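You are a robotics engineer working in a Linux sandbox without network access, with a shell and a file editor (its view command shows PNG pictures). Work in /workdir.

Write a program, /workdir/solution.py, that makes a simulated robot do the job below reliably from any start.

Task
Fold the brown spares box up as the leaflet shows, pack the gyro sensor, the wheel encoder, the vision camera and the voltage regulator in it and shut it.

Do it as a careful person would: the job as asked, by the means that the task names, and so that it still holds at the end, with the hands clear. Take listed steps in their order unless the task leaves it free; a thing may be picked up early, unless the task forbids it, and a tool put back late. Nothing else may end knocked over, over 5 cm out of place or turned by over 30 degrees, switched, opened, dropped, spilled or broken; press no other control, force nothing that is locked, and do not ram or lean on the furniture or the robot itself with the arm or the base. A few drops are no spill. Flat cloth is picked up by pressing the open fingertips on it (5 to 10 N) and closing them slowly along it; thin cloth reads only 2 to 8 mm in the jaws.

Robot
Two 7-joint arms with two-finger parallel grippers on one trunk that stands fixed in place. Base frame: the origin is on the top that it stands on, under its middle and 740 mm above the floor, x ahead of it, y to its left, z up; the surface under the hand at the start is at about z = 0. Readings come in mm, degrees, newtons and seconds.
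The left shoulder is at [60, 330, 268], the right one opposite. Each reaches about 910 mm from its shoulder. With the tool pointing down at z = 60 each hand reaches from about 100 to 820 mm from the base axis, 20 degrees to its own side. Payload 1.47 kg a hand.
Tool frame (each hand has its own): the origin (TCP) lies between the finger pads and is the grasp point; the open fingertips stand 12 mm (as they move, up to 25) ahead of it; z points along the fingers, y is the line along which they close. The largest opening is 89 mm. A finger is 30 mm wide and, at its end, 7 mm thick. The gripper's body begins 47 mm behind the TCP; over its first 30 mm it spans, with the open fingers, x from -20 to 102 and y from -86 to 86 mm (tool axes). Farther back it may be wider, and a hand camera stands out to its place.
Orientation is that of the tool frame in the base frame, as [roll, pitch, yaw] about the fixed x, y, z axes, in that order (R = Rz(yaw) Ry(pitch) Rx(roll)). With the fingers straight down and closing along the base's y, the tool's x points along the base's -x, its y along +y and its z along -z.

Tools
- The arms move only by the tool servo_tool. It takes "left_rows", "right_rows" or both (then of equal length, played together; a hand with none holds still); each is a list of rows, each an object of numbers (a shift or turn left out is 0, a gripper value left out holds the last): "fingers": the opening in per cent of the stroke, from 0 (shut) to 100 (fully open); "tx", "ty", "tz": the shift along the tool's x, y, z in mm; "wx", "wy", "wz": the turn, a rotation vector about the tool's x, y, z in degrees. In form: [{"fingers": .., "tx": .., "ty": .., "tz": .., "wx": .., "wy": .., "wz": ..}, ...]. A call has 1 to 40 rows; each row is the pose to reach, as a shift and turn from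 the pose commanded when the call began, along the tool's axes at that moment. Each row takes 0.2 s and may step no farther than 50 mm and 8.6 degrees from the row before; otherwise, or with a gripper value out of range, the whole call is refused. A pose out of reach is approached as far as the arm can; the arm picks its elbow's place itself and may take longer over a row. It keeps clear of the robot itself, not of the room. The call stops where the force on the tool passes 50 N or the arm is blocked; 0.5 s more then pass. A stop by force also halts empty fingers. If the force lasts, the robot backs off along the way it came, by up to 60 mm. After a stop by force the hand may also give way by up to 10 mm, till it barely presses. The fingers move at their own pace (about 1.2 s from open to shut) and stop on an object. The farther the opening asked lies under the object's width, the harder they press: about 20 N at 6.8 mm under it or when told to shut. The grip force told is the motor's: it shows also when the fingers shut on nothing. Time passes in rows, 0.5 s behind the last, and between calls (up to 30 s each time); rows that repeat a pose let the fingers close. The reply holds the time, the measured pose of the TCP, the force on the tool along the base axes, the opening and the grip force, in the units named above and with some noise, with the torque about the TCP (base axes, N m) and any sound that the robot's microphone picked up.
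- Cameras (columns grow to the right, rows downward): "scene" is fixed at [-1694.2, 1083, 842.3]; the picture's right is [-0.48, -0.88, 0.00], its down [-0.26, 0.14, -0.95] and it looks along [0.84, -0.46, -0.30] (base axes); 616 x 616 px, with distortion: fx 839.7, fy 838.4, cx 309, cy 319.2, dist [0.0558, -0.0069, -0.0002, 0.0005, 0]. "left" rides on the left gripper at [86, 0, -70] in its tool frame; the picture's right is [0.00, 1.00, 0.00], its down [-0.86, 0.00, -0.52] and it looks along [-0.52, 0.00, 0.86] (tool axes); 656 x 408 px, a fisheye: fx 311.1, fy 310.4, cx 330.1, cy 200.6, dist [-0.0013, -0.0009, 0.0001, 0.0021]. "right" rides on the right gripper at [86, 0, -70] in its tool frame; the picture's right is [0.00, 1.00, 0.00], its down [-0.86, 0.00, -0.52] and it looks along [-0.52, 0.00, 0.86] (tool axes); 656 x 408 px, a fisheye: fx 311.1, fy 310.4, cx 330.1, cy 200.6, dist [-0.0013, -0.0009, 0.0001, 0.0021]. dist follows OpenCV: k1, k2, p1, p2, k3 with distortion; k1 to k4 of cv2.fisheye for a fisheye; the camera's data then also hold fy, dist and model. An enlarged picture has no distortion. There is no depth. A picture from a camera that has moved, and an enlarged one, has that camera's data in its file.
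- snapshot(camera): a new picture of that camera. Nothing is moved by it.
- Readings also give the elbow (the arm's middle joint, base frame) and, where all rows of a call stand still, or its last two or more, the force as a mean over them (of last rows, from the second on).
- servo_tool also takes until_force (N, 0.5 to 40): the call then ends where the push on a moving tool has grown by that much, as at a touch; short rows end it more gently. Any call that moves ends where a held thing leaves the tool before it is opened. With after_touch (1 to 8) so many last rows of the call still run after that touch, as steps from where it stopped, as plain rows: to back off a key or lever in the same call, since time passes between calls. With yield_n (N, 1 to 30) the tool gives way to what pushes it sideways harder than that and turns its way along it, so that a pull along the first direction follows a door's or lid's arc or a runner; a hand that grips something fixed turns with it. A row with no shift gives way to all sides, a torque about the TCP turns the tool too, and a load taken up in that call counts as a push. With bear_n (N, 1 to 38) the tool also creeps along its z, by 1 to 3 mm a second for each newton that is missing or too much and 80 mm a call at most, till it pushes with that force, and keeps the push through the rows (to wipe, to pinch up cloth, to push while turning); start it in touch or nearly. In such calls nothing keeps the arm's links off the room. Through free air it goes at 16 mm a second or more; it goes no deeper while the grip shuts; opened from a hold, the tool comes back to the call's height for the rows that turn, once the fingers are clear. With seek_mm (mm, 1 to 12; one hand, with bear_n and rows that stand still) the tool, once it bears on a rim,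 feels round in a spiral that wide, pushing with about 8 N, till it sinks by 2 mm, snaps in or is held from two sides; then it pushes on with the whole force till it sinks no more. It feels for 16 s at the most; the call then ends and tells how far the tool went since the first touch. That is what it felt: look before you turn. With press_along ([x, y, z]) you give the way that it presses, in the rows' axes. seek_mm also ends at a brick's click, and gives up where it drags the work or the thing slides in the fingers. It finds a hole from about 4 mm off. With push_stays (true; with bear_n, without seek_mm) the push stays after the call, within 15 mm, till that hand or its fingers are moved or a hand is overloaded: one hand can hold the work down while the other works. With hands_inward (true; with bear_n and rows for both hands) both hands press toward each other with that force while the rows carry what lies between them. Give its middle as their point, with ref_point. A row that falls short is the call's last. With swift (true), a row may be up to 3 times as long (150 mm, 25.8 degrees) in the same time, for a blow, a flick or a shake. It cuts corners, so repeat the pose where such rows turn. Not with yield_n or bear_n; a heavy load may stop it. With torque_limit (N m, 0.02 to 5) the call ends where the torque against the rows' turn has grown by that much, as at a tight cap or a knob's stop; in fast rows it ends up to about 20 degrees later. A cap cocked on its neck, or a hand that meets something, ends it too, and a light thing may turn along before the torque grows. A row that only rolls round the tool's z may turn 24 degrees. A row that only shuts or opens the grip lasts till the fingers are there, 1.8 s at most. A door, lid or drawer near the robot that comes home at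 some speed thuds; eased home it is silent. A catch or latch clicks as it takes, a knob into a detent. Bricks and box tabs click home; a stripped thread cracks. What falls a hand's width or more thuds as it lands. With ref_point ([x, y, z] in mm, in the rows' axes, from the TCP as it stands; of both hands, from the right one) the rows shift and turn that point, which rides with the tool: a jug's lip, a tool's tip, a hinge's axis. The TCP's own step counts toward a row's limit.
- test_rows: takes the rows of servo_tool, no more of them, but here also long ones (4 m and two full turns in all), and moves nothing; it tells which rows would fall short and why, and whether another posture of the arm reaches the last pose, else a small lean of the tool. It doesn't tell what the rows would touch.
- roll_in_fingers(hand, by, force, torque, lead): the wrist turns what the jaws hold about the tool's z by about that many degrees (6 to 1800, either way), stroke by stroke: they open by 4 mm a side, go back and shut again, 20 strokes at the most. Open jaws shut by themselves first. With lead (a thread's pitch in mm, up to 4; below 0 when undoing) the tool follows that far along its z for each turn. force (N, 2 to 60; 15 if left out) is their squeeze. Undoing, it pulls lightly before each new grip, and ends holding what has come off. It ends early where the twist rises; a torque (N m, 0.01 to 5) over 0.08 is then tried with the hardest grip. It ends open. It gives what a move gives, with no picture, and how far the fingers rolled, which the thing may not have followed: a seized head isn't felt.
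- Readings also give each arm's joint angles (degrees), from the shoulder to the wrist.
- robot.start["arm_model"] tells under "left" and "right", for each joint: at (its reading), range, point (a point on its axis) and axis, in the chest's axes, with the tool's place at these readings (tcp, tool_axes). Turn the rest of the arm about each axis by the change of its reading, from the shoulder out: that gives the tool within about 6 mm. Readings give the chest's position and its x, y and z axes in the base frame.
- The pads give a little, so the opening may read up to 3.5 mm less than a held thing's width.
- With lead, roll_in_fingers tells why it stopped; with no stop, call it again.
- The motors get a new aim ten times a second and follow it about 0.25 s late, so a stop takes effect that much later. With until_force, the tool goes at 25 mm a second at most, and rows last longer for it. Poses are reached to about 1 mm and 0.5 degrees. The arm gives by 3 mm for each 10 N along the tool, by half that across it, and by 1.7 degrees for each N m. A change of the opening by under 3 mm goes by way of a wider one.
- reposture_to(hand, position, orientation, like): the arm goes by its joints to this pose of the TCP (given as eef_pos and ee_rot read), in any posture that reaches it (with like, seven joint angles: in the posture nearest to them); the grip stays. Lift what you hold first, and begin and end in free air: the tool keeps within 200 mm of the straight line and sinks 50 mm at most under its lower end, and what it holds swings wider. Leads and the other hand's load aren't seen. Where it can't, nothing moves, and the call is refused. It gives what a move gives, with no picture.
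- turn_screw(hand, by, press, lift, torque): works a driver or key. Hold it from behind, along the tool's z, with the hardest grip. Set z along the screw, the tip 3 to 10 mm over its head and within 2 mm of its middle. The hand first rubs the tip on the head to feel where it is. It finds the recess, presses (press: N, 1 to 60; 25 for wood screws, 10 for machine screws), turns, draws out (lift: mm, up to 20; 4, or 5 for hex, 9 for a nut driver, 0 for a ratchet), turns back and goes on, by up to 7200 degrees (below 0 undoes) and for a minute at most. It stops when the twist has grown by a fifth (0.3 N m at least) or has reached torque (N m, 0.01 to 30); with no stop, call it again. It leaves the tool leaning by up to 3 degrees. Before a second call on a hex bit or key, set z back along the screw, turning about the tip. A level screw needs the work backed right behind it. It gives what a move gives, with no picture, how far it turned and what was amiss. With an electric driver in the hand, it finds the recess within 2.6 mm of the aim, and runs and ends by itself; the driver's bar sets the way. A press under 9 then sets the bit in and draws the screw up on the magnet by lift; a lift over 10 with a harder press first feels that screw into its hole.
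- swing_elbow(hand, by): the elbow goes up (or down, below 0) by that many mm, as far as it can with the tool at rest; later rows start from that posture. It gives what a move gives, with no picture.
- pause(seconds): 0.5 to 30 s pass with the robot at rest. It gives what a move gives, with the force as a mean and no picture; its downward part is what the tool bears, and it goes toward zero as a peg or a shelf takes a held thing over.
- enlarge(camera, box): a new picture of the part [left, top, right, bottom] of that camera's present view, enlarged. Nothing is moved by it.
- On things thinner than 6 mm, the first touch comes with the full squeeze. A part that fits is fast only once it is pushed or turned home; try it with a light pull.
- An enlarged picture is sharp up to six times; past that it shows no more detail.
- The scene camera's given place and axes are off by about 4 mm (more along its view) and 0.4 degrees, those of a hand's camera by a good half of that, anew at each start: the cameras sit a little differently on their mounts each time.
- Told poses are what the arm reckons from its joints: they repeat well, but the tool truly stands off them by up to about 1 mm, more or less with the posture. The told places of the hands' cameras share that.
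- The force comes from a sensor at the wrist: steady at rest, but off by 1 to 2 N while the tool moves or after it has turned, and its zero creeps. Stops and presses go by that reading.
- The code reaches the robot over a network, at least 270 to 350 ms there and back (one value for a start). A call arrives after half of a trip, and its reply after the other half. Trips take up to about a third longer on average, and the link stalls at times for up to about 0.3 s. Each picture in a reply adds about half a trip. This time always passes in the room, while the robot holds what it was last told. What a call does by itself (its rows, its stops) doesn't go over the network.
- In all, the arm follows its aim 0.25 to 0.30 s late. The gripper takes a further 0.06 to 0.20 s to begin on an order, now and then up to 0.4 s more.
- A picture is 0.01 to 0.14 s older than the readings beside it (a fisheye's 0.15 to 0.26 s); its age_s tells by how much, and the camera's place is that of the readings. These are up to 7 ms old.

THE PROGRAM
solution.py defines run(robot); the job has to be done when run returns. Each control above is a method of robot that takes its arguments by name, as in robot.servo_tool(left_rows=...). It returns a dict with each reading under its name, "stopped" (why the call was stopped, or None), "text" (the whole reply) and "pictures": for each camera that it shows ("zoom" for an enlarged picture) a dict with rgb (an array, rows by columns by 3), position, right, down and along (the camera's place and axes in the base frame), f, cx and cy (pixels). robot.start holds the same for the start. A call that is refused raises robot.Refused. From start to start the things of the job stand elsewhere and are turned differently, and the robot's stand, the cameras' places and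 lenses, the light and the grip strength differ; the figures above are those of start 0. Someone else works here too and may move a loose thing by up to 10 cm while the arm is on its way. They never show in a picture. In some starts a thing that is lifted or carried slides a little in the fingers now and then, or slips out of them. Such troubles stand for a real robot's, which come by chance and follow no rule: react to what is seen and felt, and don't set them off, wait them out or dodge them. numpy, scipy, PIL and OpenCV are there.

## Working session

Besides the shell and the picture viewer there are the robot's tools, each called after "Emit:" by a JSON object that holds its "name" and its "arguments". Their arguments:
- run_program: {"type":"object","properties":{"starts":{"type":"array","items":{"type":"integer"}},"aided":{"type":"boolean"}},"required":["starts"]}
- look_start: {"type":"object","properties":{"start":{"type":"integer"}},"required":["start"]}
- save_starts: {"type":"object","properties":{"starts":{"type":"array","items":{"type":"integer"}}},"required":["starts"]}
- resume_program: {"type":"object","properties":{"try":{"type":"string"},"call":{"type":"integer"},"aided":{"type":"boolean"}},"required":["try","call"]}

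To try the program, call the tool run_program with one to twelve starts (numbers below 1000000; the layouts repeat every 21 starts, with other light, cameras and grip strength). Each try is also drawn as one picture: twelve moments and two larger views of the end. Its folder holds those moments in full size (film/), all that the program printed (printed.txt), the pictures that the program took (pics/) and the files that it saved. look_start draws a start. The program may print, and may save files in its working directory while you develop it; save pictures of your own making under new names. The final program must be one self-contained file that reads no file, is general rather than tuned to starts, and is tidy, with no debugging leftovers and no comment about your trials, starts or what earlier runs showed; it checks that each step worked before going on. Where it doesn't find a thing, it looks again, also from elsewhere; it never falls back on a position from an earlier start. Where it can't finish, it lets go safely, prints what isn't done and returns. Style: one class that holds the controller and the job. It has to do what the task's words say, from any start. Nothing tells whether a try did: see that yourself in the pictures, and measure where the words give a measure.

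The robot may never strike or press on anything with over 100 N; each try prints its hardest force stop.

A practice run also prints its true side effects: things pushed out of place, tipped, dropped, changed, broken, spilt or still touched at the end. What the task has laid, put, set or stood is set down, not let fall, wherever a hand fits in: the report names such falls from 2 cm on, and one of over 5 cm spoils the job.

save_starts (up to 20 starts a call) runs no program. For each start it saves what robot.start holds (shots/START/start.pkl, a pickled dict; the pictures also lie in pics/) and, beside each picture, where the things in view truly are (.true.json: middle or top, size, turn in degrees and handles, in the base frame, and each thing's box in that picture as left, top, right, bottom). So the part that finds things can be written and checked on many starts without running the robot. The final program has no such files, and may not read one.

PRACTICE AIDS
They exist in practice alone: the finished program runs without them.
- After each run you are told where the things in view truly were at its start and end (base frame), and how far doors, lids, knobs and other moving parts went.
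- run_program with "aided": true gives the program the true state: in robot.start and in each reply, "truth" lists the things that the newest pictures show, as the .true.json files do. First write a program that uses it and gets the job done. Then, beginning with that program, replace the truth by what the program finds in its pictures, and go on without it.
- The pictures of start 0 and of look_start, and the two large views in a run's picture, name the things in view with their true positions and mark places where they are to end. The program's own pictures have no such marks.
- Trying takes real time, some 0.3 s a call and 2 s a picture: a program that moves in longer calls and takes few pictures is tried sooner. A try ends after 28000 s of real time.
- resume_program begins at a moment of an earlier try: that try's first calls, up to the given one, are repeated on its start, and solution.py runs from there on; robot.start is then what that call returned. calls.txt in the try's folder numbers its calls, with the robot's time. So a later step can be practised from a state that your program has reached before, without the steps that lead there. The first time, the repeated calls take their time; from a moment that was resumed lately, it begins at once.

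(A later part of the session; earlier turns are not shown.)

```bash
cd /workdir; ls; cat dev/base.py
```

```text
dev
pics
runs
shots
solution.py
start0
import numpy as np, json, pickle
from scipy.spatial.transform import Rotation as Rot, Slerp
from PIL import Image
np.set_printoptions(precision=1,suppress=True,linewidth=200)
def unit(v):
    v=np.asarray(v,float); return v/np.linalg.norm(v)
def frame(z,x):
    z=unit(z); x=np.asarray(x,float); x=unit(x-z*(x@z)); return np.column_stack([x,np.cross(z,x),z])
def rot(axis,deg): return Rot.from_rotvec(unit(axis)*np.radians(deg)).as_matrix()
class Dev:
    def __init__(s,robot):
        s.r=robot; s.last=robot.start; s.cmd={h:s.pose(h) for h in('left','right')}; s.n=0; s.seen={}; s.tol=22
    def pose(s,h):
        return np.array(s.last[h+'_eef_pos'],float),Rot.from_euler('xyz',s.last[h+'_ee_rot'],degrees=True).as_matrix()
    def show(s,tag=''):
        r=s.last
        x=[l for l in r['text'].split('\n') if not l.startswith(('left_','right_','chest','time','stopped','left joints','right joints'))]
        if (r['stopped'] and 'as was asked' not in r['stopped']) or x: print(tag,'t=%.1f'%r['time'],(r['stopped'] or '')[:110],x)
    def hand(s,h):
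        r=s.last
        p,R=s.pose(h)
        if not hasattr(s,'c'): s.setbox([0,0],0)
        print(' %.0f'%r['time'],h[0],'tip',s.Rb.T@(p+25*R[:,2]-s.c),'F',s.Rb.T@r[h+'_wrist_force'],'w',r[h+'_gripper_width'],'q',','.join('%d'%v for v in r[h+'_joint angles']))
    def path(s,left=None,right=None,mm=30,deg=8,quiet=False,**kw):
        "each: list of (p,R,fingers) waypoints; None keeps"
        W={h:w for h,w in(('left',left),('right',right)) if w}
        n=max(len(w) for w in W.values()); seq={h:[] for h in W}; cur={h:s.cmd[h] for h in W}
        for i in range(n):
            k=1; tg={}
            for h,w in W.items():
                p,R,f=w[i] if i<len(w) else (None,None,None)
                p=cur[h][0] if p is None else np.asarray(p,float); R=cur[h][1] if R is None else R
                rv=Rot.from_matrix(cur[h][1].T@R).as_rotvec(); tg[h]=(p,R,f,rv)
                k=max(k,int(np.ceil(np.linalg.norm(p-cur[h][0])/mm)),int(np.ceil(np.degrees(np.linalg.norm(rv))/deg)))
            for h in W:
                p,R,f,rv=tg[h]
                for j in range(1,k+1):
                    seq[h].append((cur[h][0]+(p-cur[h][0])*j/k,cur[h][1]@Rot.from_rotvec(rv*j/k).as_matrix(),f))
                cur[h]=(p,R)
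        N=len(next(iter(seq.values())))
        for a in range(0,N,40):
            args={}
            for h in W:
                p0,R0=s.cmd[h]; rows=[]
                for p,R,f in seq[h][a:a+40]:
                    t=R0.T@(p-p0); w=Rot.from_matrix(R0.T@R).as_rotvec(degrees=True)
                    row=dict(zip(('tx','ty','tz','wx','wy','wz'),map(float,[*t,*w])))
                    if f is not None: row['fingers']=float(np.clip(f/89*100,0,100))
                    rows.append(row)
                args[h+'_rows']=rows
            s.last=s.r.servo_tool(**args,**kw)
            for h in W:
                s.cmd[h]=seq[h][a:a+40][-1][:2]
                e=np.linalg.norm(s.pose(h)[0]-s.cmd[h][0])
                if not kw and not s.last['stopped'] and s.tol<50: open('comp.jsonl','a').write(json.dumps([h,list(s.last[h+'_joint angles']),list(s.pose(h)[0]-s.cmd[h][0]),list(Rot.from_matrix(s.pose(h)[1]@s.cmd[h][1].T).as_rotvec()),list(s.last[h+'_wrist_force']),list(s.last[h+'_wrist_torque'])])+'\n')
                if s.last['stopped'] or e>s.tol:
                    s.cmd[h]=s.pose(h)
                    if not s.last['stopped'] or 'limit' in s.last['stopped']: s.show('FAIL'); s.hand('left'); s.hand('right'); raise Exception('%s off by %.1f'%(h,e))
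            if s.last['stopped'] and 'held thing' in s.last['stopped']:
                k=a+int(s.last['stopped'].split()[3])-1
                return s.path(**{h:seq[h][k:] for h in W},mm=max(mm,20),deg=deg,quiet=quiet,**kw)
            if s.last['stopped'] or e>s.tol: break
        if not quiet:
            s.show('path')
            for h in W: s.hand(h)
        return s.last
    def repost(s,h,p,R,like=None):
        kw={} if like is None else {'like':[float(v) for v in like]}
        s.last=s.r.reposture_to(hand=h,position=[float(v) for v in p],orientation=Rot.from_matrix(R).as_euler('xyz',degrees=True).tolist(),**kw)
        s.cmd[h]=s.pose(h); s.show('repost')
    def save(s,p,name):
        Image.fromarray(p['rgb']).save(name+'.png'); pickle.dump(p,open(name+'.pkl','wb'))
    def snap(s,cam,name):
        r=s.r.snapshot(camera=cam); s.save(r["pictures"][cam],name); s.brief(r,name); return r
    def zoom(s,cam,box,name):
        r=s.r.enlarge(camera=cam,box=[int(v) for v in box]); s.save(r['pictures']['zoom'],name); return r
    def zoom_at(s,P,rad,name):
        c=s.scene; d=np.asarray(P,float)-c['position']; z=d@c['along']
        u=c['cx']+c['f']*(d@c['right'])/z; v=c['cy']+c['f']*(d@c['down'])/z; w=min(c['f']*rad/z,300)
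        u=np.clip(u,w,615-w); v=np.clip(v,w,615-w)
        r=s.zoom('scene',[u-w,v-w,u+w,v+w],name); s.truth(r); return r
    def truth(s,r):
        for t in r.get('truth') or []:
            n=t['name']
            if n.startswith('brown') and 'inside' not in n:
                print('      T',n[17:] or 'box',t['centre'],t.get('now',''),t.get('yaw',''),t.get('tilt',''))
    def setbox(s,c,yaw):
        s.c=np.array([c[0],c[1],0.]); s.Rb=rot([0,0,1],yaw)
        if s.Rb[0,0]<0: s.Rb[:,0]*=-1
    def B(s,u,v,z): return s.c+s.Rb@np.array([u,v,z],float)
    def tip(s,p,z,x,f=None,ahead=25):
        R=frame(s.Rb@np.array(z,float),s.Rb@np.array(x,float)); return (s.B(*p)-R[:,2]*ahead,R,f)
    def look(s,name,at=(0,0,30),rad=200):
        if not hasattr(s,'scene'): s.scene=s.r.snapshot(camera='scene')['pictures']['scene']
        t=s.truth; s.truth=lambda r:None
        r=s.zoom_at(s.B(*at),rad,name); s.truth=t; s.brief(r,name); return r
    def brief(s,r,name=''):
        o=[]
        for t in r.get('truth') or []:
            n=t['name']
            if n=='brown spares box': o.insert(0,'box %s y%s t%s'%(t['centre'],t['yaw'],t['tilt']))
            elif 'now' in t and abs(t['now']-s.seen.get(n,0))>1.2 and s.seen.update({n:t['now']}) is None: o.append('%s=%.0f'%(''.join(w[0] for w in n[17:].split()).upper(),t['now']))
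        print('  T',name,' '.join(o))
    def track(s,name,at=(0,0,30),rad=200):
        r=s.look(name,at,rad)
        for t in r['truth']:
            if t['name']=='brown spares box': c,y=t['centre'],t['yaw']
        s.setbox(c,y)
    def rel(s,h,dp,f=None):
        p,R=s.cmd[h]; return (p+s.Rb@np.array(dp,float),R,f)
    def go(s,h,w):
        q,ok=home(h,w[0],w[1]); s.repost(h,w[0],w[1],q)
    def hold(s,h,p,z,x,n=28):
        p=np.array(p,float)
        s.path(**{h:[s.tip(p+[0,0,70],z,x,0),s.tip(p+[0,0,3],z,x,0)]},quiet=True)
        s.path(**{h:H},bear_n=10,push_stays=True,quiet=True); s.cmd[h]=s.pose(h)
        back=s.Rb.T@unit(np.r_[np.array([60,330 if h=='left' else -330])-s.cmd[h][0][:2],0])
        s.path(**{h:[s.rel(h,back*7)]+H},mm=2,bear_n=n,push_stays=True); s.cmd[h]=s.pose(h)
    def up(s,h,z=90):
        back=s.Rb.T@unit(np.r_[np.array([60,330 if h=='left' else -330])-s.cmd[h][0][:2],0]); s.tol=99
        s.path(**{h:[s.rel(h,-back*9+[0,0,20]),s.rel(h,-back*9+[0,0,40])]},quiet=True); s.tol=22; s.cmd[h]=s.pose(h)
        p,R=s.cmd[h]; s.path(**{h:[([p[0],p[1],z+25],R,None)]},quiet=True)
    def pad(s,p,z,x,f,out):
        w=s.tip(p,z,x,f,ahead(f)); y=w[1][:,1]; y=y*np.sign(y@(s.Rb@out)); return (w[0]-y*f/2,w[1],f)
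    def F(s,h): return s.Rb.T@s.last[h+'_wrist_force']
    def padat(s,h,out):
        p,R=s.pose(h); w=s.last[h+'_gripper_width']; y=R[:,1]*np.sign(R[:,1]@(s.Rb@out)); return s.Rb.T@(p+ahead(w)*R[:,2]+y*w/2-s.c)
    def catch(s,h,hinge,out,L,x,to=24,rad=None):
        hinge=np.array(hinge,float); out=np.array(out,float); up=np.array([0,0,1.]); rad=rad or L
        P=lambda w,**k: s.path(**{h:w},**k)
        W=lambda r,z: s.pad(hinge+out*r+up*z,-out*.105-up,x,40,out)
        P([W(L+6,70)],quiet=True)
        for k in range(3):
            P([W(L+6,8),W(L+6,2),W(L+6,-5),W(L+6,-5),W(L+1,-5),W(L-3,-5),W(L-8,-6),W(L-13,-7),W(L-13,-7)],quiet=True)
            e=s.padat(h,out)-hinge; F=s.F(h); E=e@out
            P([W(E-12+rad*(np.cos(t)-1),rad*np.sin(t)) for t in np.radians(list(np.arange(0,to+1,6))+[to])],quiet=True)
            print('  catch edge %.1f z %.1f'%(E-L,e[2]),F,s.padat(h,out)[2].round(1),s.F(h))
            if s.F(h)@out>3: break
        else: raise Exception('no catch')
        return E+.5
    def flap(s,h,hinge,out,L,x,top=146,dbg=False,reps=4):
        hinge=np.array(hinge,float); out=np.array(out,float); up=np.array([0,0,1.]); L0=L
        P=lambda w,**k: s.path(**{h:w},**k)
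        zt=lambda t: -out*np.sin(np.radians(t))-up*np.cos(np.radians(t))
        W=lambda r,z,t,f=30: s.pad(hinge+out*r+up*z,zt(t),x,f,out)
        L=s.catch(h,hinge,out,L,x); hinge=hinge+out*(L-L0); L=L0
        if dbg: s.look('s1')
        P([W(L+5,22,15),W(L+5,2,15),W(L+5,2,15)],mm=8,quiet=True)
        if dbg: s.look('s2')
        ws=[W(L-3,2,15),W(L-8,2,15),W(L-8,2,15)]
        for a in range(14,81,6):
            t=np.radians(a); ws.append(W(L*np.cos(t)-8+4*a/80,L*np.sin(t)-4-5*a/80,15,30 if a<60 else 14))
        P(ws,mm=8)
        if dbg: s.look('s3')
        r=L-8
        def over(a,f=16):
            t=np.radians(a); return W(r*np.cos(t)+1.5*np.sin(t)+(0 if f else 6),1.5+r*np.sin(t)-1.5*np.cos(t)-(0 if f else 1.5),15,f)
        P([over(a) for a in (95,110,125,125,110,95,80,65)]+[W(45,70,15,16),W(55,70,15,0),W(55,60,15,0),W(50,36,15,0)],mm=14,quiet=True)
        cor=np.zeros(3)
        for k in range(reps):
            ws=[over(a,0) for a in np.linspace(75,top,8)]
            ws=[(p+cor*max(0,i/3-4/3),R,f) for i,(p,R,f) in enumerate(ws)]
            P(ws+H,mm=14,quiet=k<reps-1); cor=cor+(over(top,0)[0]-s.pose(h)[0])
            if k==reps-1: s.snap(h,'top')
            P(ws[::-2]+[ws[0]],mm=25,quiet=True)
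        P([W(25,70,15,0)],mm=20,quiet=True)
    def front(s,h,x,stop=9):
        hinge=np.array([0,-81.5,0]); out=np.array([0,-1.,0]); up=np.array([0,0,1.])
        P=lambda w,**k: s.path(**{h:w},**k)
        zt=lambda t: -out*np.sin(np.radians(t))-up*np.cos(np.radians(t))
        W=lambda r,z,t,f=30: s.pad(hinge+out*r+up*z,zt(t),x,f,out)
        I=lambda r,z,t,f: s.pad(hinge+out*r+up*z,zt(t),x,f,-out)
        look=lambda n: s.snap(h,n); L=99.2
        s.catch(h,hinge,out,L,x,to=48,rad=58)
        ws=[W(L+7,44,20),W(L+7,2,20),W(L+7,2,20),W(L-3,2,20),W(L-9,2,20),W(L-9,2,20)]
        def A(a):
            t=np.radians(a); r=max(72,L-9-a*.6); return W(r*np.cos(t),r*np.sin(t),20)
        P(ws+[A(a) for a in range(6,103,6)],mm=10)
        P([W(30,75,20,50),W(70,70,15,50),W(75,110,10,50),I(90,110,10,0),I(90,110,10,0),I(90,64,10,0)],mm=20,quiet=True); look('fa')
        P([I(r,z,10,0) for r,z in((58,64),(43,69),(19,75),(-9,74),(-22,68),(-31,59))],mm=10); look('fb')
        P([I(-31,59,9,f) for f in range(5,51,5)]); look('fb2')
        P([I(-38,47,10,50)],mm=4); look('fc')
        P([I(-37,40,10,44),I(-36,35,10,38),I(-33,29,10,34.5)],mm=4); look('fd')
        P([I(-29,23,8,30.5),I(-25.5,20,6,27),I(-22,17.5,4,23.5)],mm=6); look('fe')
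        P([I(-18,15.5,2,19),I(-14,14.5,0,15),I(-8.5,14,0,10),I(-4,14,0,0)]+H,mm=6); look('ff')
        P([I(-18,14,0,30)]*4+[I(-18,75,0,30)]); look('fg')
    def ear(s,h,su,sv,x,top=160,a0=-50,zt=7,nudge=False):
        z=[-su*.02,0,-1]; R=frame(z,x); r=41 if sv>0 else 47; o=np.sign(R[0,1]*su)
        C=np.array([(i*a,o*b,-c) for a,b,c in((15,0,0),(15,6,0),(8,11,10)) for i in(1,-1)])@R.T
        def W(a,zz=zt):
            t=np.radians(a); e=np.array([-su*np.sin(t),sv*np.cos(t),0]); n=np.array([su*np.cos(t),sv*np.sin(t),0])
            d=-C@n; w=np.exp((d-d.max())/1.5); c=w@C/w.sum()
            if a<30: c=C[:2][np.argmin(C[:2]@e)]
            p=(r-c@e)*e+n*(1.5-c@n)
            if a<0: p=np.array([su*(1.5-60*np.sin(t)),sv*(r+8)*(1+a/200),0])
            return s.pad(np.array([su*91.5,sv*78.4,zz])+p,z,x,22-min(a,0)*.9,np.array([su,0,0]))
        P=lambda w,**k: s.path(**{h:w},**k)
        P([W(a0,70),W(a0,70),W(a0,70)],quiet=True)
        P([W(a0)],until_force=6,mm=5,quiet=True)
        P([W(a) for a in np.linspace(a0,top,14)]+H,mm=14,quiet=True)
        P([W(a) for a in np.linspace(top,70,6)]+[W(70,70)],mm=20,quiet=True)
        if nudge:
            N=lambda u,zz: s.pad(np.array([su*u,sv*40,zz]),z,x,40,np.array([su,0,0]))
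            P([N(112,70),N(112,36),N(90,36),N(90,36),N(112,36),N(112,70)],quiet=True)
    def pinch(s,h,p,z,x):
        P=lambda w,**k: s.path(**{h:w},**k)
        W=lambda zz,f: s.tip((p[0],p[1],zz),z,x,f)
        P([W(70,36),W(70,36),W(70,36),W(20,36),W(20,0)]+H,quiet=True)
    def unpinch(s,h):
        s.path(**{h:[s.rel(h,[0,0,0],30)]+H+[s.rel(h,[0,0,60],30)]},quiet=True)
    def shift(s,h,c,yaw,x):
        P=lambda w,**k: s.path(**{h:w},**k)
        W=lambda z,f: s.tip((92.5,10,z),DOWN,x,f)
        P([W(70,24),W(70,24),W(20,24),W(20,0)]+H,quiet=True)
        s.setbox(c,yaw); P([W(20,0)],mm=10,deg=3); P([W(20,24)]+H+[W(80,24)],quiet=True)
def ahead(w): return -29.26+np.sqrt(55**2-(w/2-9)**2)
H=[(None,None,None)]*3
DOWN=[0,0,-1]
M={'left': {'at': [-96.84, -15.98, 78.4, 112.68, 16.63, 71.29, 155.72], 'range': [[-175.0, 175.0], [-116.0, 118.0], [-175.0, 175.0], [-3.0, 181.0], [-175.0, 175.0], [-95.0, 178.0], [-175.0, 175.0]], 'point': [[60.0, 330.0, 0.0], [60.0, 330.0, 0.0], [69.6, 249.9, 281.7], [119.5, 266.1, 284.6], [445.9, 389.4, 245.5], [445.9, 389.4, 245.5], [515.3, 420.7, 148.6]], 'axis': [[0.0, 0.0, -1.0], [-0.9929, -0.1192, 0.0], [-0.0328, 0.2734, -0.9613], [-0.3118, 0.911, 0.2697], [-0.8635, -0.3902, 0.3197], [-0.4123, 0.9111, -0.0015], [-0.0018, 0.0009, 1.0]], 'slides': [False, False, False, False, False, False, False], 'tcp': [515.6, 420.5, -1.2], 'tool_axes': [[-1.0, -0.0012, -0.0018], [-0.0012, 1.0, -0.0009], [0.0018, -0.0009, -1.0]]}, 'right': {'at': [26.74, 8.71, 13.86, 87.2, -2.09, 84.34, -139.33], 'range': [[-175.0, 175.0], [-116.0, 118.0], [-175.0, 175.0], [-3.0, 181.0], [-175.0, 175.0], [-95.0, 178.0], [-175.0, 175.0]], 'point': [[60.0, -330.0, 0.0], [60.0, -330.0, 0.0], [99.6, -310.0, 289.7], [139.0, -276.1, 281.9], [405.2, -51.2, 325.2], [405.2, -51.2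, 325.2], [462.8, -1.7, 228.2]], 'axis': [[0.0, 0.0, 1.0], [-0.45, 0.893, 0.0], [0.1353, 0.0682, 0.9885], [-0.6483, 0.7605, 0.0363], [0.7549, 0.6483, -0.0987], [-0.6515, 0.7586, 0.0], [0.0, -0.0001, -1.0]], 'slides': [False, False, False, False, False, False, False], 'tcp': [462.8, -1.7, 78.4], 'tool_axes': [[-1.0, 0.0002, 0.0], [0.0002, 1.0, -0.0001], [0.0, -0.0001, -1.0]]}}
for h in M: M[h]={k:np.array(v,float) for k,v in M[h].items()}
def rod(a,t):
    K=np.array([[0,-a[2],a[1]],[a[2],0,-a[0]],[-a[1],a[0],0]]); return np.eye(3)+np.sin(t)*K+(1-np.cos(t))*K@K
def fk(h,q):
    m=M[h]; R=np.eye(3); t=np.array([0,0,268.]); P=[];A=[]
    for i in range(7):
        a=m['axis'][i]; p=m['point'][i]; P.append(R@p+t); A.append(R@a)
        Ri=rod(a,np.radians(q[i]-m['at'][i])); t=t+R@(p-Ri@p); R=R@Ri
    return R@m['tcp']+t,R@m['tool_axes'].T,np.array(P),np.array(A)
def ik(h,p,R,q,n=60):
    q=np.array(q,float); rg=M[h]['range']
    for _ in range(n):
        t,Rt,P,A=fk(h,q); e=np.r_[(p-t)/300,Rot.from_matrix(R@Rt.T).as_rotvec()]
        if np.abs(e).max()<1e-3: break
        J=np.vstack([np.cross(A,t-P).T/300,A.T]); dq=np.degrees(J.T@np.linalg.solve(J@J.T+1e-3*np.eye(6),e))
        q=np.clip(q+dq*min(1,15/np.abs(dq).max()),rg[:,0],rg[:,1])
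    return q,np.abs(e).max()<3e-3
def home(h,p,R):
    y=330 if h=='left' else -330; s=-1 if h=='left' else 1
    w=p-247*R[:,2]; az=np.degrees(np.arctan2(w[1]-y,w[0]-60)); xa=np.degrees(np.arctan2(R[1,0],R[0,0]))
    return ik(h,p,R,[s*az,0,0,140,0,40,np.clip(s*((az-xa+180)%360-180),-170,170)])
```

```bash
cd /workdir; cat dev/kin.py; cat dev/srch.py; cat dev/mk.sh; cat dev/cam.py; ls runs
```

```text
import numpy as np, pickle
from scipy.spatial.transform import Rotation as Rot
from base import frame,unit,rot
M=pickle.load(open('/workdir/shots/0/start.pkl','rb'))['arm_model']
for h in M: M[h]={k:np.array(v,float) for k,v in M[h].items()}
def rod(a,t):
    K=np.array([[0,-a[2],a[1]],[a[2],0,-a[0]],[-a[1],a[0],0]]); return np.eye(3)+np.sin(t)*K+(1-np.cos(t))*K@K
def fk(h,q):
    m=M[h]; R=np.eye(3); t=np.array([0,0,268.]); P=[];A=[]
    for i in range(7):
        a=m['axis'][i]; p=m['point'][i]; P.append(R@p+t); A.append(R@a)
        Ri=rod(a,np.radians(q[i]-m['at'][i])); t=t+R@(p-Ri@p); R=R@Ri
    return R@m['tcp']+t,R@m['tool_axes'].T,np.array(P),np.array(A)
def ik(h,p,R,q,n=60):
    q=np.array(q,float); rg=M[h]['range']
    for _ in range(n):
        t,Rt,P,A=fk(h,q); e=np.r_[(p-t)/300,Rot.from_matrix(R@Rt.T).as_rotvec()]
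        if np.abs(e).max()<1e-3: break
        J=np.vstack([np.cross(A,t-P).T/300,A.T]); dq=np.degrees(J.T@np.linalg.solve(J@J.T+1e-3*np.eye(6),e))
        q=np.clip(q+dq*min(1,15/np.abs(dq).max()),rg[:,0],rg[:,1])
    return q,np.abs(e).max()<3e-3
def follow(h,q,p,R):
    p0,R0,_,_=fk(h,q); rv=Rot.from_matrix(R0.T@R).as_rotvec(); n=int(max(np.linalg.norm(p-p0)/20,np.linalg.norm(rv)/.1))+1; Q=[]
    for i in range(1,n+1):
        q,ok=ik(h,p0+(p-p0)*i/n,R0@Rot.from_rotvec(rv*i/n).as_matrix(),q); Q.append(q)
    return Q,ok
def line(a,b,r,n): return [np.r_[a+(b-a)*t,r] for t in np.linspace(0,1,n)]
def hand_s(w=0):
    k=36+w*.4
    S=[(0,0,-20,18),(0,k,-55,16),(0,-k,-55,16),(90,0,-78,20),(60,0,-105,12),(-52,0,-100,20),(-52,0,-115,20)]
    for z in(-80,-105,-130): S+=[(0,20,z,36),(0,-20,z,36)]
    return np.array(S,float)
def spheres(h,q,w=0):
    t,R,P,A=fk(h,q); H=hand_s(w); H[:,:3]=H[:,:3]@R.T+t
    z=R[:,2]; a5=A[4]*np.sign(A[4]@(P[4]-P[3]))
    wr=line(t-160*z,t-250*z,40,4)+line(t-247*z,P[5],40,3)+line(P[5],P[5]-a5*200,45,5)
    up=line(P[5]-a5*200,P[5]-a5*300,45,3)+line(P[3],P[2],52,2)+line(P[2],P[1],50,6)
    return H,np.array(wr),np.array(up)
MAST=np.array(line(np.array([0,0,0]),np.array([0,0,40]),50,2)+line(np.array([-100,12,97]),np.array([66,12,97]),18,9)+line(np.array([-100,-12,97]),np.array([66,-12,97]),18,9)+line(np.array([0,0,110]),np.array([-170,0,750]),18,25))
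def col(h): y=330 if h=='left' else -330; return np.array(line(np.array([60,y,20]),np.array([60,y,160]),48,5)+line(np.array([60,y,220]),np.array([60,y,268]),62,2))
def gap(A,B): return (np.linalg.norm(A[:,None,:3]-B[None,:,:3],axis=2)-A[:,None,3]-B[None,:,3]).min()
def clear(h,q,w=0,lx=330):
    H,W,U=spheres(h,q,w); al=np.vstack([H,W,U]); n=np.array([-np.cos(.44),0,np.sin(.44)])
    low=al[(al[:,2]<265+al[:,3])&(al[:,1]<170)]
    o='left' if h=='right' else 'right'
    return dict(mast=gap(al,MAST),own=gap(np.vstack([H,W]),col(h)),oth=gap(al,col(o)),leaf=((low[:,:3]-[lx,0,0])@n-low[:,3]).min() if len(low) else 999)
def fmt(c): return ' '.join('%s=%d'%kv for kv in c.items())
def home(h,p,R):
    y=330 if h=='left' else -330; s=-1 if h=='left' else 1
    w=p-247*R[:,2]; az=np.degrees(np.arctan2(w[1]-y,w[0]-60)); xa=np.degrees(np.arctan2(R[1,0],R[0,0]))
    return ik(h,p,R,[s*az,0,0,140,0,40,np.clip(s*((az-xa+180)%360-180),-170,170)])
def tip(p,z,x,a=25):
    R=frame(z,x); return np.array(p,float)-a*R[:,2],R
def both(ql,qr,wl=0,wr=0):
    A=spheres('left',ql,wl);B=spheres('right',qr,wr)
    G=np.array([[gap(a,b) for b in B] for a in A]); i=np.unravel_index(G.argmin(),G.shape)
    return '%d(%s%s)'%(G.min(),'HWU'[i[0]],'HWU'[i[1]])
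from kin import *
import itertools
def boxR(yaw): return rot([0,0,1],yaw)@np.diag([1,-1,1.])
def world(st,p,z,x,a=25):
    Rb=boxR(st[2]); return tip(np.array([st[0],st[1],0])+Rb@np.array(p,float),Rb@np.array(z,float),Rb@np.array(x,float),a)
def evalp(h,st,poses,w=22):
    c={};Q=[]
    for p,z,x in poses:
        q,ok=home(h,*world(st,p,z,x))
        if not ok: return None,None
        d=clear(h,q,w,325); d['own']-=35; d['oth']-=30; d['j']=min(178-q[3],170-abs(q[6]))*4
        for k,v in d.items(): c[k]=min(c.get(k,999),v)
        Q.append(q)
    return c,Q
def pair(Ql,Qr,wl=0,wr=0):
    return min(gap(np.vstack(spheres('left',a,wl)),np.vstack(spheres('right',b,wr))) for a in Ql for b in Qr)
def earposes(su,sv,cam,lv=0,out=125):
    z=[-su*.15,-sv*lv,-1]; return [((su*(u-11),sv*v,7),z,[0,cam,0]) for u,v in((out,135),(48,125),(42,90),(66,40))]
if __name__=='__main__':
  for su,sv in((1,-1),(1,1),(-1,-1),(-1,1)):
    print('ear',su,sv)
    for yaw in (-15,0,15):
     for x in(150,175,200,220):
      o=[]
      for y in range(-60,-241,-30):
        best=(-999,'')
        for h,cam in itertools.product(('left','right'),(1,-1)):
            c,Q=evalp(h,(x,y,yaw),earposes(su,sv,cam))
            if c: k=min(c,key=c.get); best=max(best,(c[k],h[0]+'-+'[cam>0]+k[:2]))
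        o.append('%4d%-4s'%best if best[0]>0 else '   .    ')
      if any('.' not in a for a in o): print('%3d'%yaw,x,''.join(o))
#!/bin/bash
# usage: mk.sh < body   (builds an experiment as solution.py)
cat /workdir/dev/base.py - > /workdir/solution.py
import numpy as np, cv2, pickle, json
from PIL import Image
def load(f):
    if f.endswith('.pkl'): return pickle.load(open(f,'rb'))
    p=json.load(open(f[:-4]+'.json'))
    p={k:(np.array(v) if isinstance(v,list) else v) for k,v in p.items()}; p['rgb']=np.array(Image.open(f).convert('RGB')); return p
def project(p,P):
    d=np.asarray(P,float)-p['position']; x,y,z=d@p['right'],d@p['down'],d@p['along']
    m=p.get('model'); k=p.get('dist')
    if m=='fisheye':
        r=np.hypot(x,y)+1e-9; t=np.arctan2(r,z); t2=t*t; s=t*(1+t2*(k[0]+t2*(k[1]+t2*(k[2]+t2*k[3]))))/r; a,b=x*s,y*s
    else:
        a,b=x/z,y/z
        if m=='radial':
            r2=a*a+b*b; s=1+r2*(k[0]+r2*(k[1]+r2*k[4])); a,b=a*s+2*k[2]*a*b+k[3]*(r2+2*a*a),b*s+k[2]*(r2+2*b*b)+2*k[3]*a*b
    return np.stack([p['cx']+p['f']*a,p['cy']+p.get('fy',p['f'])*b],-1)
def ortho(p,c,yaw,ur,vr,z,s=2):
    u,v=np.meshgrid(np.arange(ur[0],ur[1],1/s),np.arange(vr[1],vr[0],-1/s)); a=np.radians(yaw)
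    P=np.stack([c[0]+u*np.cos(a)-v*np.sin(a),c[1]+u*np.sin(a)+v*np.cos(a),0*u+z],-1)
    q=project(p,P).astype(np.float32); return cv2.remap(p['rgb'],q[...,0],q[...,1],cv2.INTER_CUBIC)
def grid(im,ur,vr,s,step=20):
    im=im.copy(); o=im.copy()
    for u in range(int(np.ceil(ur[0]/step))*step,ur[1],step):
        x=int((u-ur[0])*s); cv2.line(o,(x,0),(x,im.shape[0]),(0,0,255),1)
    for v in range(int(np.ceil(vr[0]/step))*step,vr[1],step):
        y=int((vr[1]-v)*s); cv2.line(o,(0,y),(im.shape[1],y),(0,0,255),1)
    im=cv2.addWeighted(im,.75,o,.25,0)
    for u in range(int(np.ceil(ur[0]/step))*step,ur[1],step): cv2.putText(im,str(u),(int((u-ur[0])*s)+1,12),0,.4,(255,255,0))
    for v in range(int(np.ceil(vr[0]/step))*step,vr[1],step): cv2.putText(im,str(v),(1,int((vr[1]-v)*s)-2),0,.4,(255,255,0))
    return im
003_start1
004_start8
005_start8
006_start8
007_start8
008_start8
009_start8
010_start4
011_start4
012_start4
013_start4
014_start4
015_start4
016_start4
017_start4
018_start4
019_start4
020_start16
021_start16
022_start16
023_start16
024_start16
025_start16
026_start16
027_start16
028_start16
029_start16
030_start16
031_start16
```

```bash
cd /workdir; ls runs/031_start16 runs/031_start16/film; sed -n '/^def run/,$p' runs/031_start16/solution.py; cat runs/031_start16/printed.txt | tail -40; tail -8 runs/031_start16/calls.txt | cut -c1-200
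```

```text
runs/031_start16:
a.pkl
a.png
b.pkl
b.png
calls.txt
comp.jsonl
film
film.png
p.pkl
p.png
pics
printed.txt
q.pkl
q.png
solution.py
top.pkl
top.png

runs/031_start16/film:
00_254s.png
01_274s.png
02_274s.png
03_290s.png
04_301s.png
05_301s.png
06_317s.png
07_317s.png
08_336s.png
09_354s.png
10_354s.png
11_363s.png
def run(robot):
    d=s=Dev(robot); d.setbox([288,-116],-179); x=[1,0,0]; h='left'; xl=[0,1,0]; xr=[0,-1,0]
    P=lambda w,**k: s.path(**{h:w},**k)
    T=lambda v,z,f: d.tip((0,v,z),DOWN,x,f)
    P([T(-74,70,0)]*3+[T(-74,54,0)],quiet=True); P([T(-74,43,0)]+H,mm=3); d.snap('right','p')
    P([T(-78,70,0)],quiet=True); d.snap('left','q')
    d.up('right'); d.path(right=[d.tip((110,150,150),DOWN,xr,30)],quiet=True)
    d.pinch('left',(0,-78),DOWN,x); d.setbox([250,12],180); P([T(-78,20,0)],mm=10); d.unpinch('left'); d.track('a',(0,200,30))
    d.path(left=[d.tip((-20,100,120),DOWN,xl,0)],quiet=True)
    d.hold('left',(-50,185,3),[0.2,0,-1],xl)
    d.flap('right',(86.5,215,0),(1,0,0),39.2,xr,160,reps=3); d.track('b',(0,200,30))
    d.up('left'); d.path(left=[d.tip((-120,190,90),DOWN,xl,30)],quiet=True)
    d.hold('right',(48,210,3),[-0.2,0,-1],xr)
    d.flap('left',(-86.5,195,0),(-1,0,0),39.2,xl,160,reps=3); d.track('c',(0,200,30))
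    d.up('right'); d.path(right=[d.tip((60,330,110),DOWN,x,30)],quiet=True)
    d.hold('left',(0,150,3),[0,.2,-1],x)
    d.flap('right',(45,281.5,0),(0,1,0),38,x,168,reps=3); d.track('d',(0,200,30))
path t=281.4  ['heard: click, click']
 281 l tip [ -0.2 -72.5  49.6] F [-4.2 -4.1 14.3] w 0.0 q 60,8,-1,135,0,36,59
  T p box [288.0, -116.0, 1.0] y-179.0 t0 WT=83 IW=96 FW=91 LBE=88 LFE=90 RBE=87 LS=90 RS=90
  T q box [288.0, -116.0, 1.0] y-179.0 t0
 298 l tip [ -0.6 -77.4  19.6] F [0.3 0.1 0.5] w 9.7 q 54,-8,-3,162,0,26,52
  T a box [248.0, 12.0, 2.0] y-180.0 t0
 312 l tip [-48.4 186.9   2.3] F [-4.  -2.8 27.5] w 0.0 q 80,26,-2,119,-18,32,3
  catch edge 2.0 z -0.4 [16.1  4.8  4.3] 18.5 [11.1  3.   0.3]
 326 r tip [ 90.  214.5  33.2] F [ 5.  -0.4  1.7] w 14.4 q 13,-1,7,148,7,46,-74
 344 r tip [ 66.1 214.9  11.5] F [ 2.4 -0.2  3. ] w 0.0 q 14,0,8,153,8,41,-74
  T top box [248.0, 10.0, 2.0] y-180.0 t0 LLW=158
  T b box [248.0, 10.0, 2.0] y-180.0 t0 LLW=92
 360 r tip [ 47.9 209.4   1.9] F [ 0.7 -1.9 30.3] w 0.0 q 15,-4,10,160,10,33,-72
FAIL t=362.8  ["left hand out of reach, approached as far as the arm can: row 2 (row 2: the arm would meet the robot's body; short by 14.0 mm and 0.0 degrees)"]
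 363 l tip [-119.9  191.9   56.9] F [-0.3 -0.3  0.2] w 40.0 q 77,20,5,117,-5,42,-3
 363 r tip [ 47.9 209.4   1.9] F [ 1.8 -2.4 27.8] w 0.0 q 15,-4,10,160,10,33,-72
Traceback (most recent call last):
  File "solution.py", line 254, in run
    d.flap('left',(-86.5,195,0),(-1,0,0),39.2,xl,160,reps=3); d.track('c',(0,200,30))
    ~~~~~~^^^^^^^^^^^^^^^^^^^^^^^^^^^^^^^^^^^^^^^^^^^^^^^^^^
  File "solution.py", line 146, in flap
    L=s.catch(h,hinge,out,L,x); hinge=hinge+out*(L-L0); L=L0
  File "solution.py", line 134, in catch
    P([W(L+6,8),W(L+6,2),W(L+6,-5),W(L+6,-5),W(L+1,-5),W(L-3,-5),W(L-8,-6),W(L-13,-7),W(L-13,-7)],quiet=True)
    ~^^^^^^^^^^^^^^^^^^^^^^^^^^^^^^^^^^^^^^^^^^^^^^^^^^^^^^^^^^^^^^^^^^^^^^^^^^^^^^^^^^^^^^^^^^^^^^^^^^^^^^^^
  File "solution.py", line 130, in <lambda>
    P=lambda w,**k: s.path(**{h:w},**k)
                    ~~~~~~^^^^^^^^^^^^^
  File "solution.py", line 58, in path
    if not s.last['stopped'] or 'limit' in s.last['stopped']: s.show('FAIL'); s.hand('left'); s.hand('right'); raise Exception('%s off by %.1f'%(h,e))
                                                                                                               ^^^^^^^^^^^^^^^^^^^^^^^^^^^^^^^^^^^^^^^
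Exception: left off by 67.3
150 350.6 s servo_tool
151 352.1 s servo_tool
152 353.7 s servo_tool
153 355.9 s servo_tool
154 357.4 s servo_tool
155 359.7 s servo_tool
156 361.4 s servo_tool
157 362.8 s servo_tool
```

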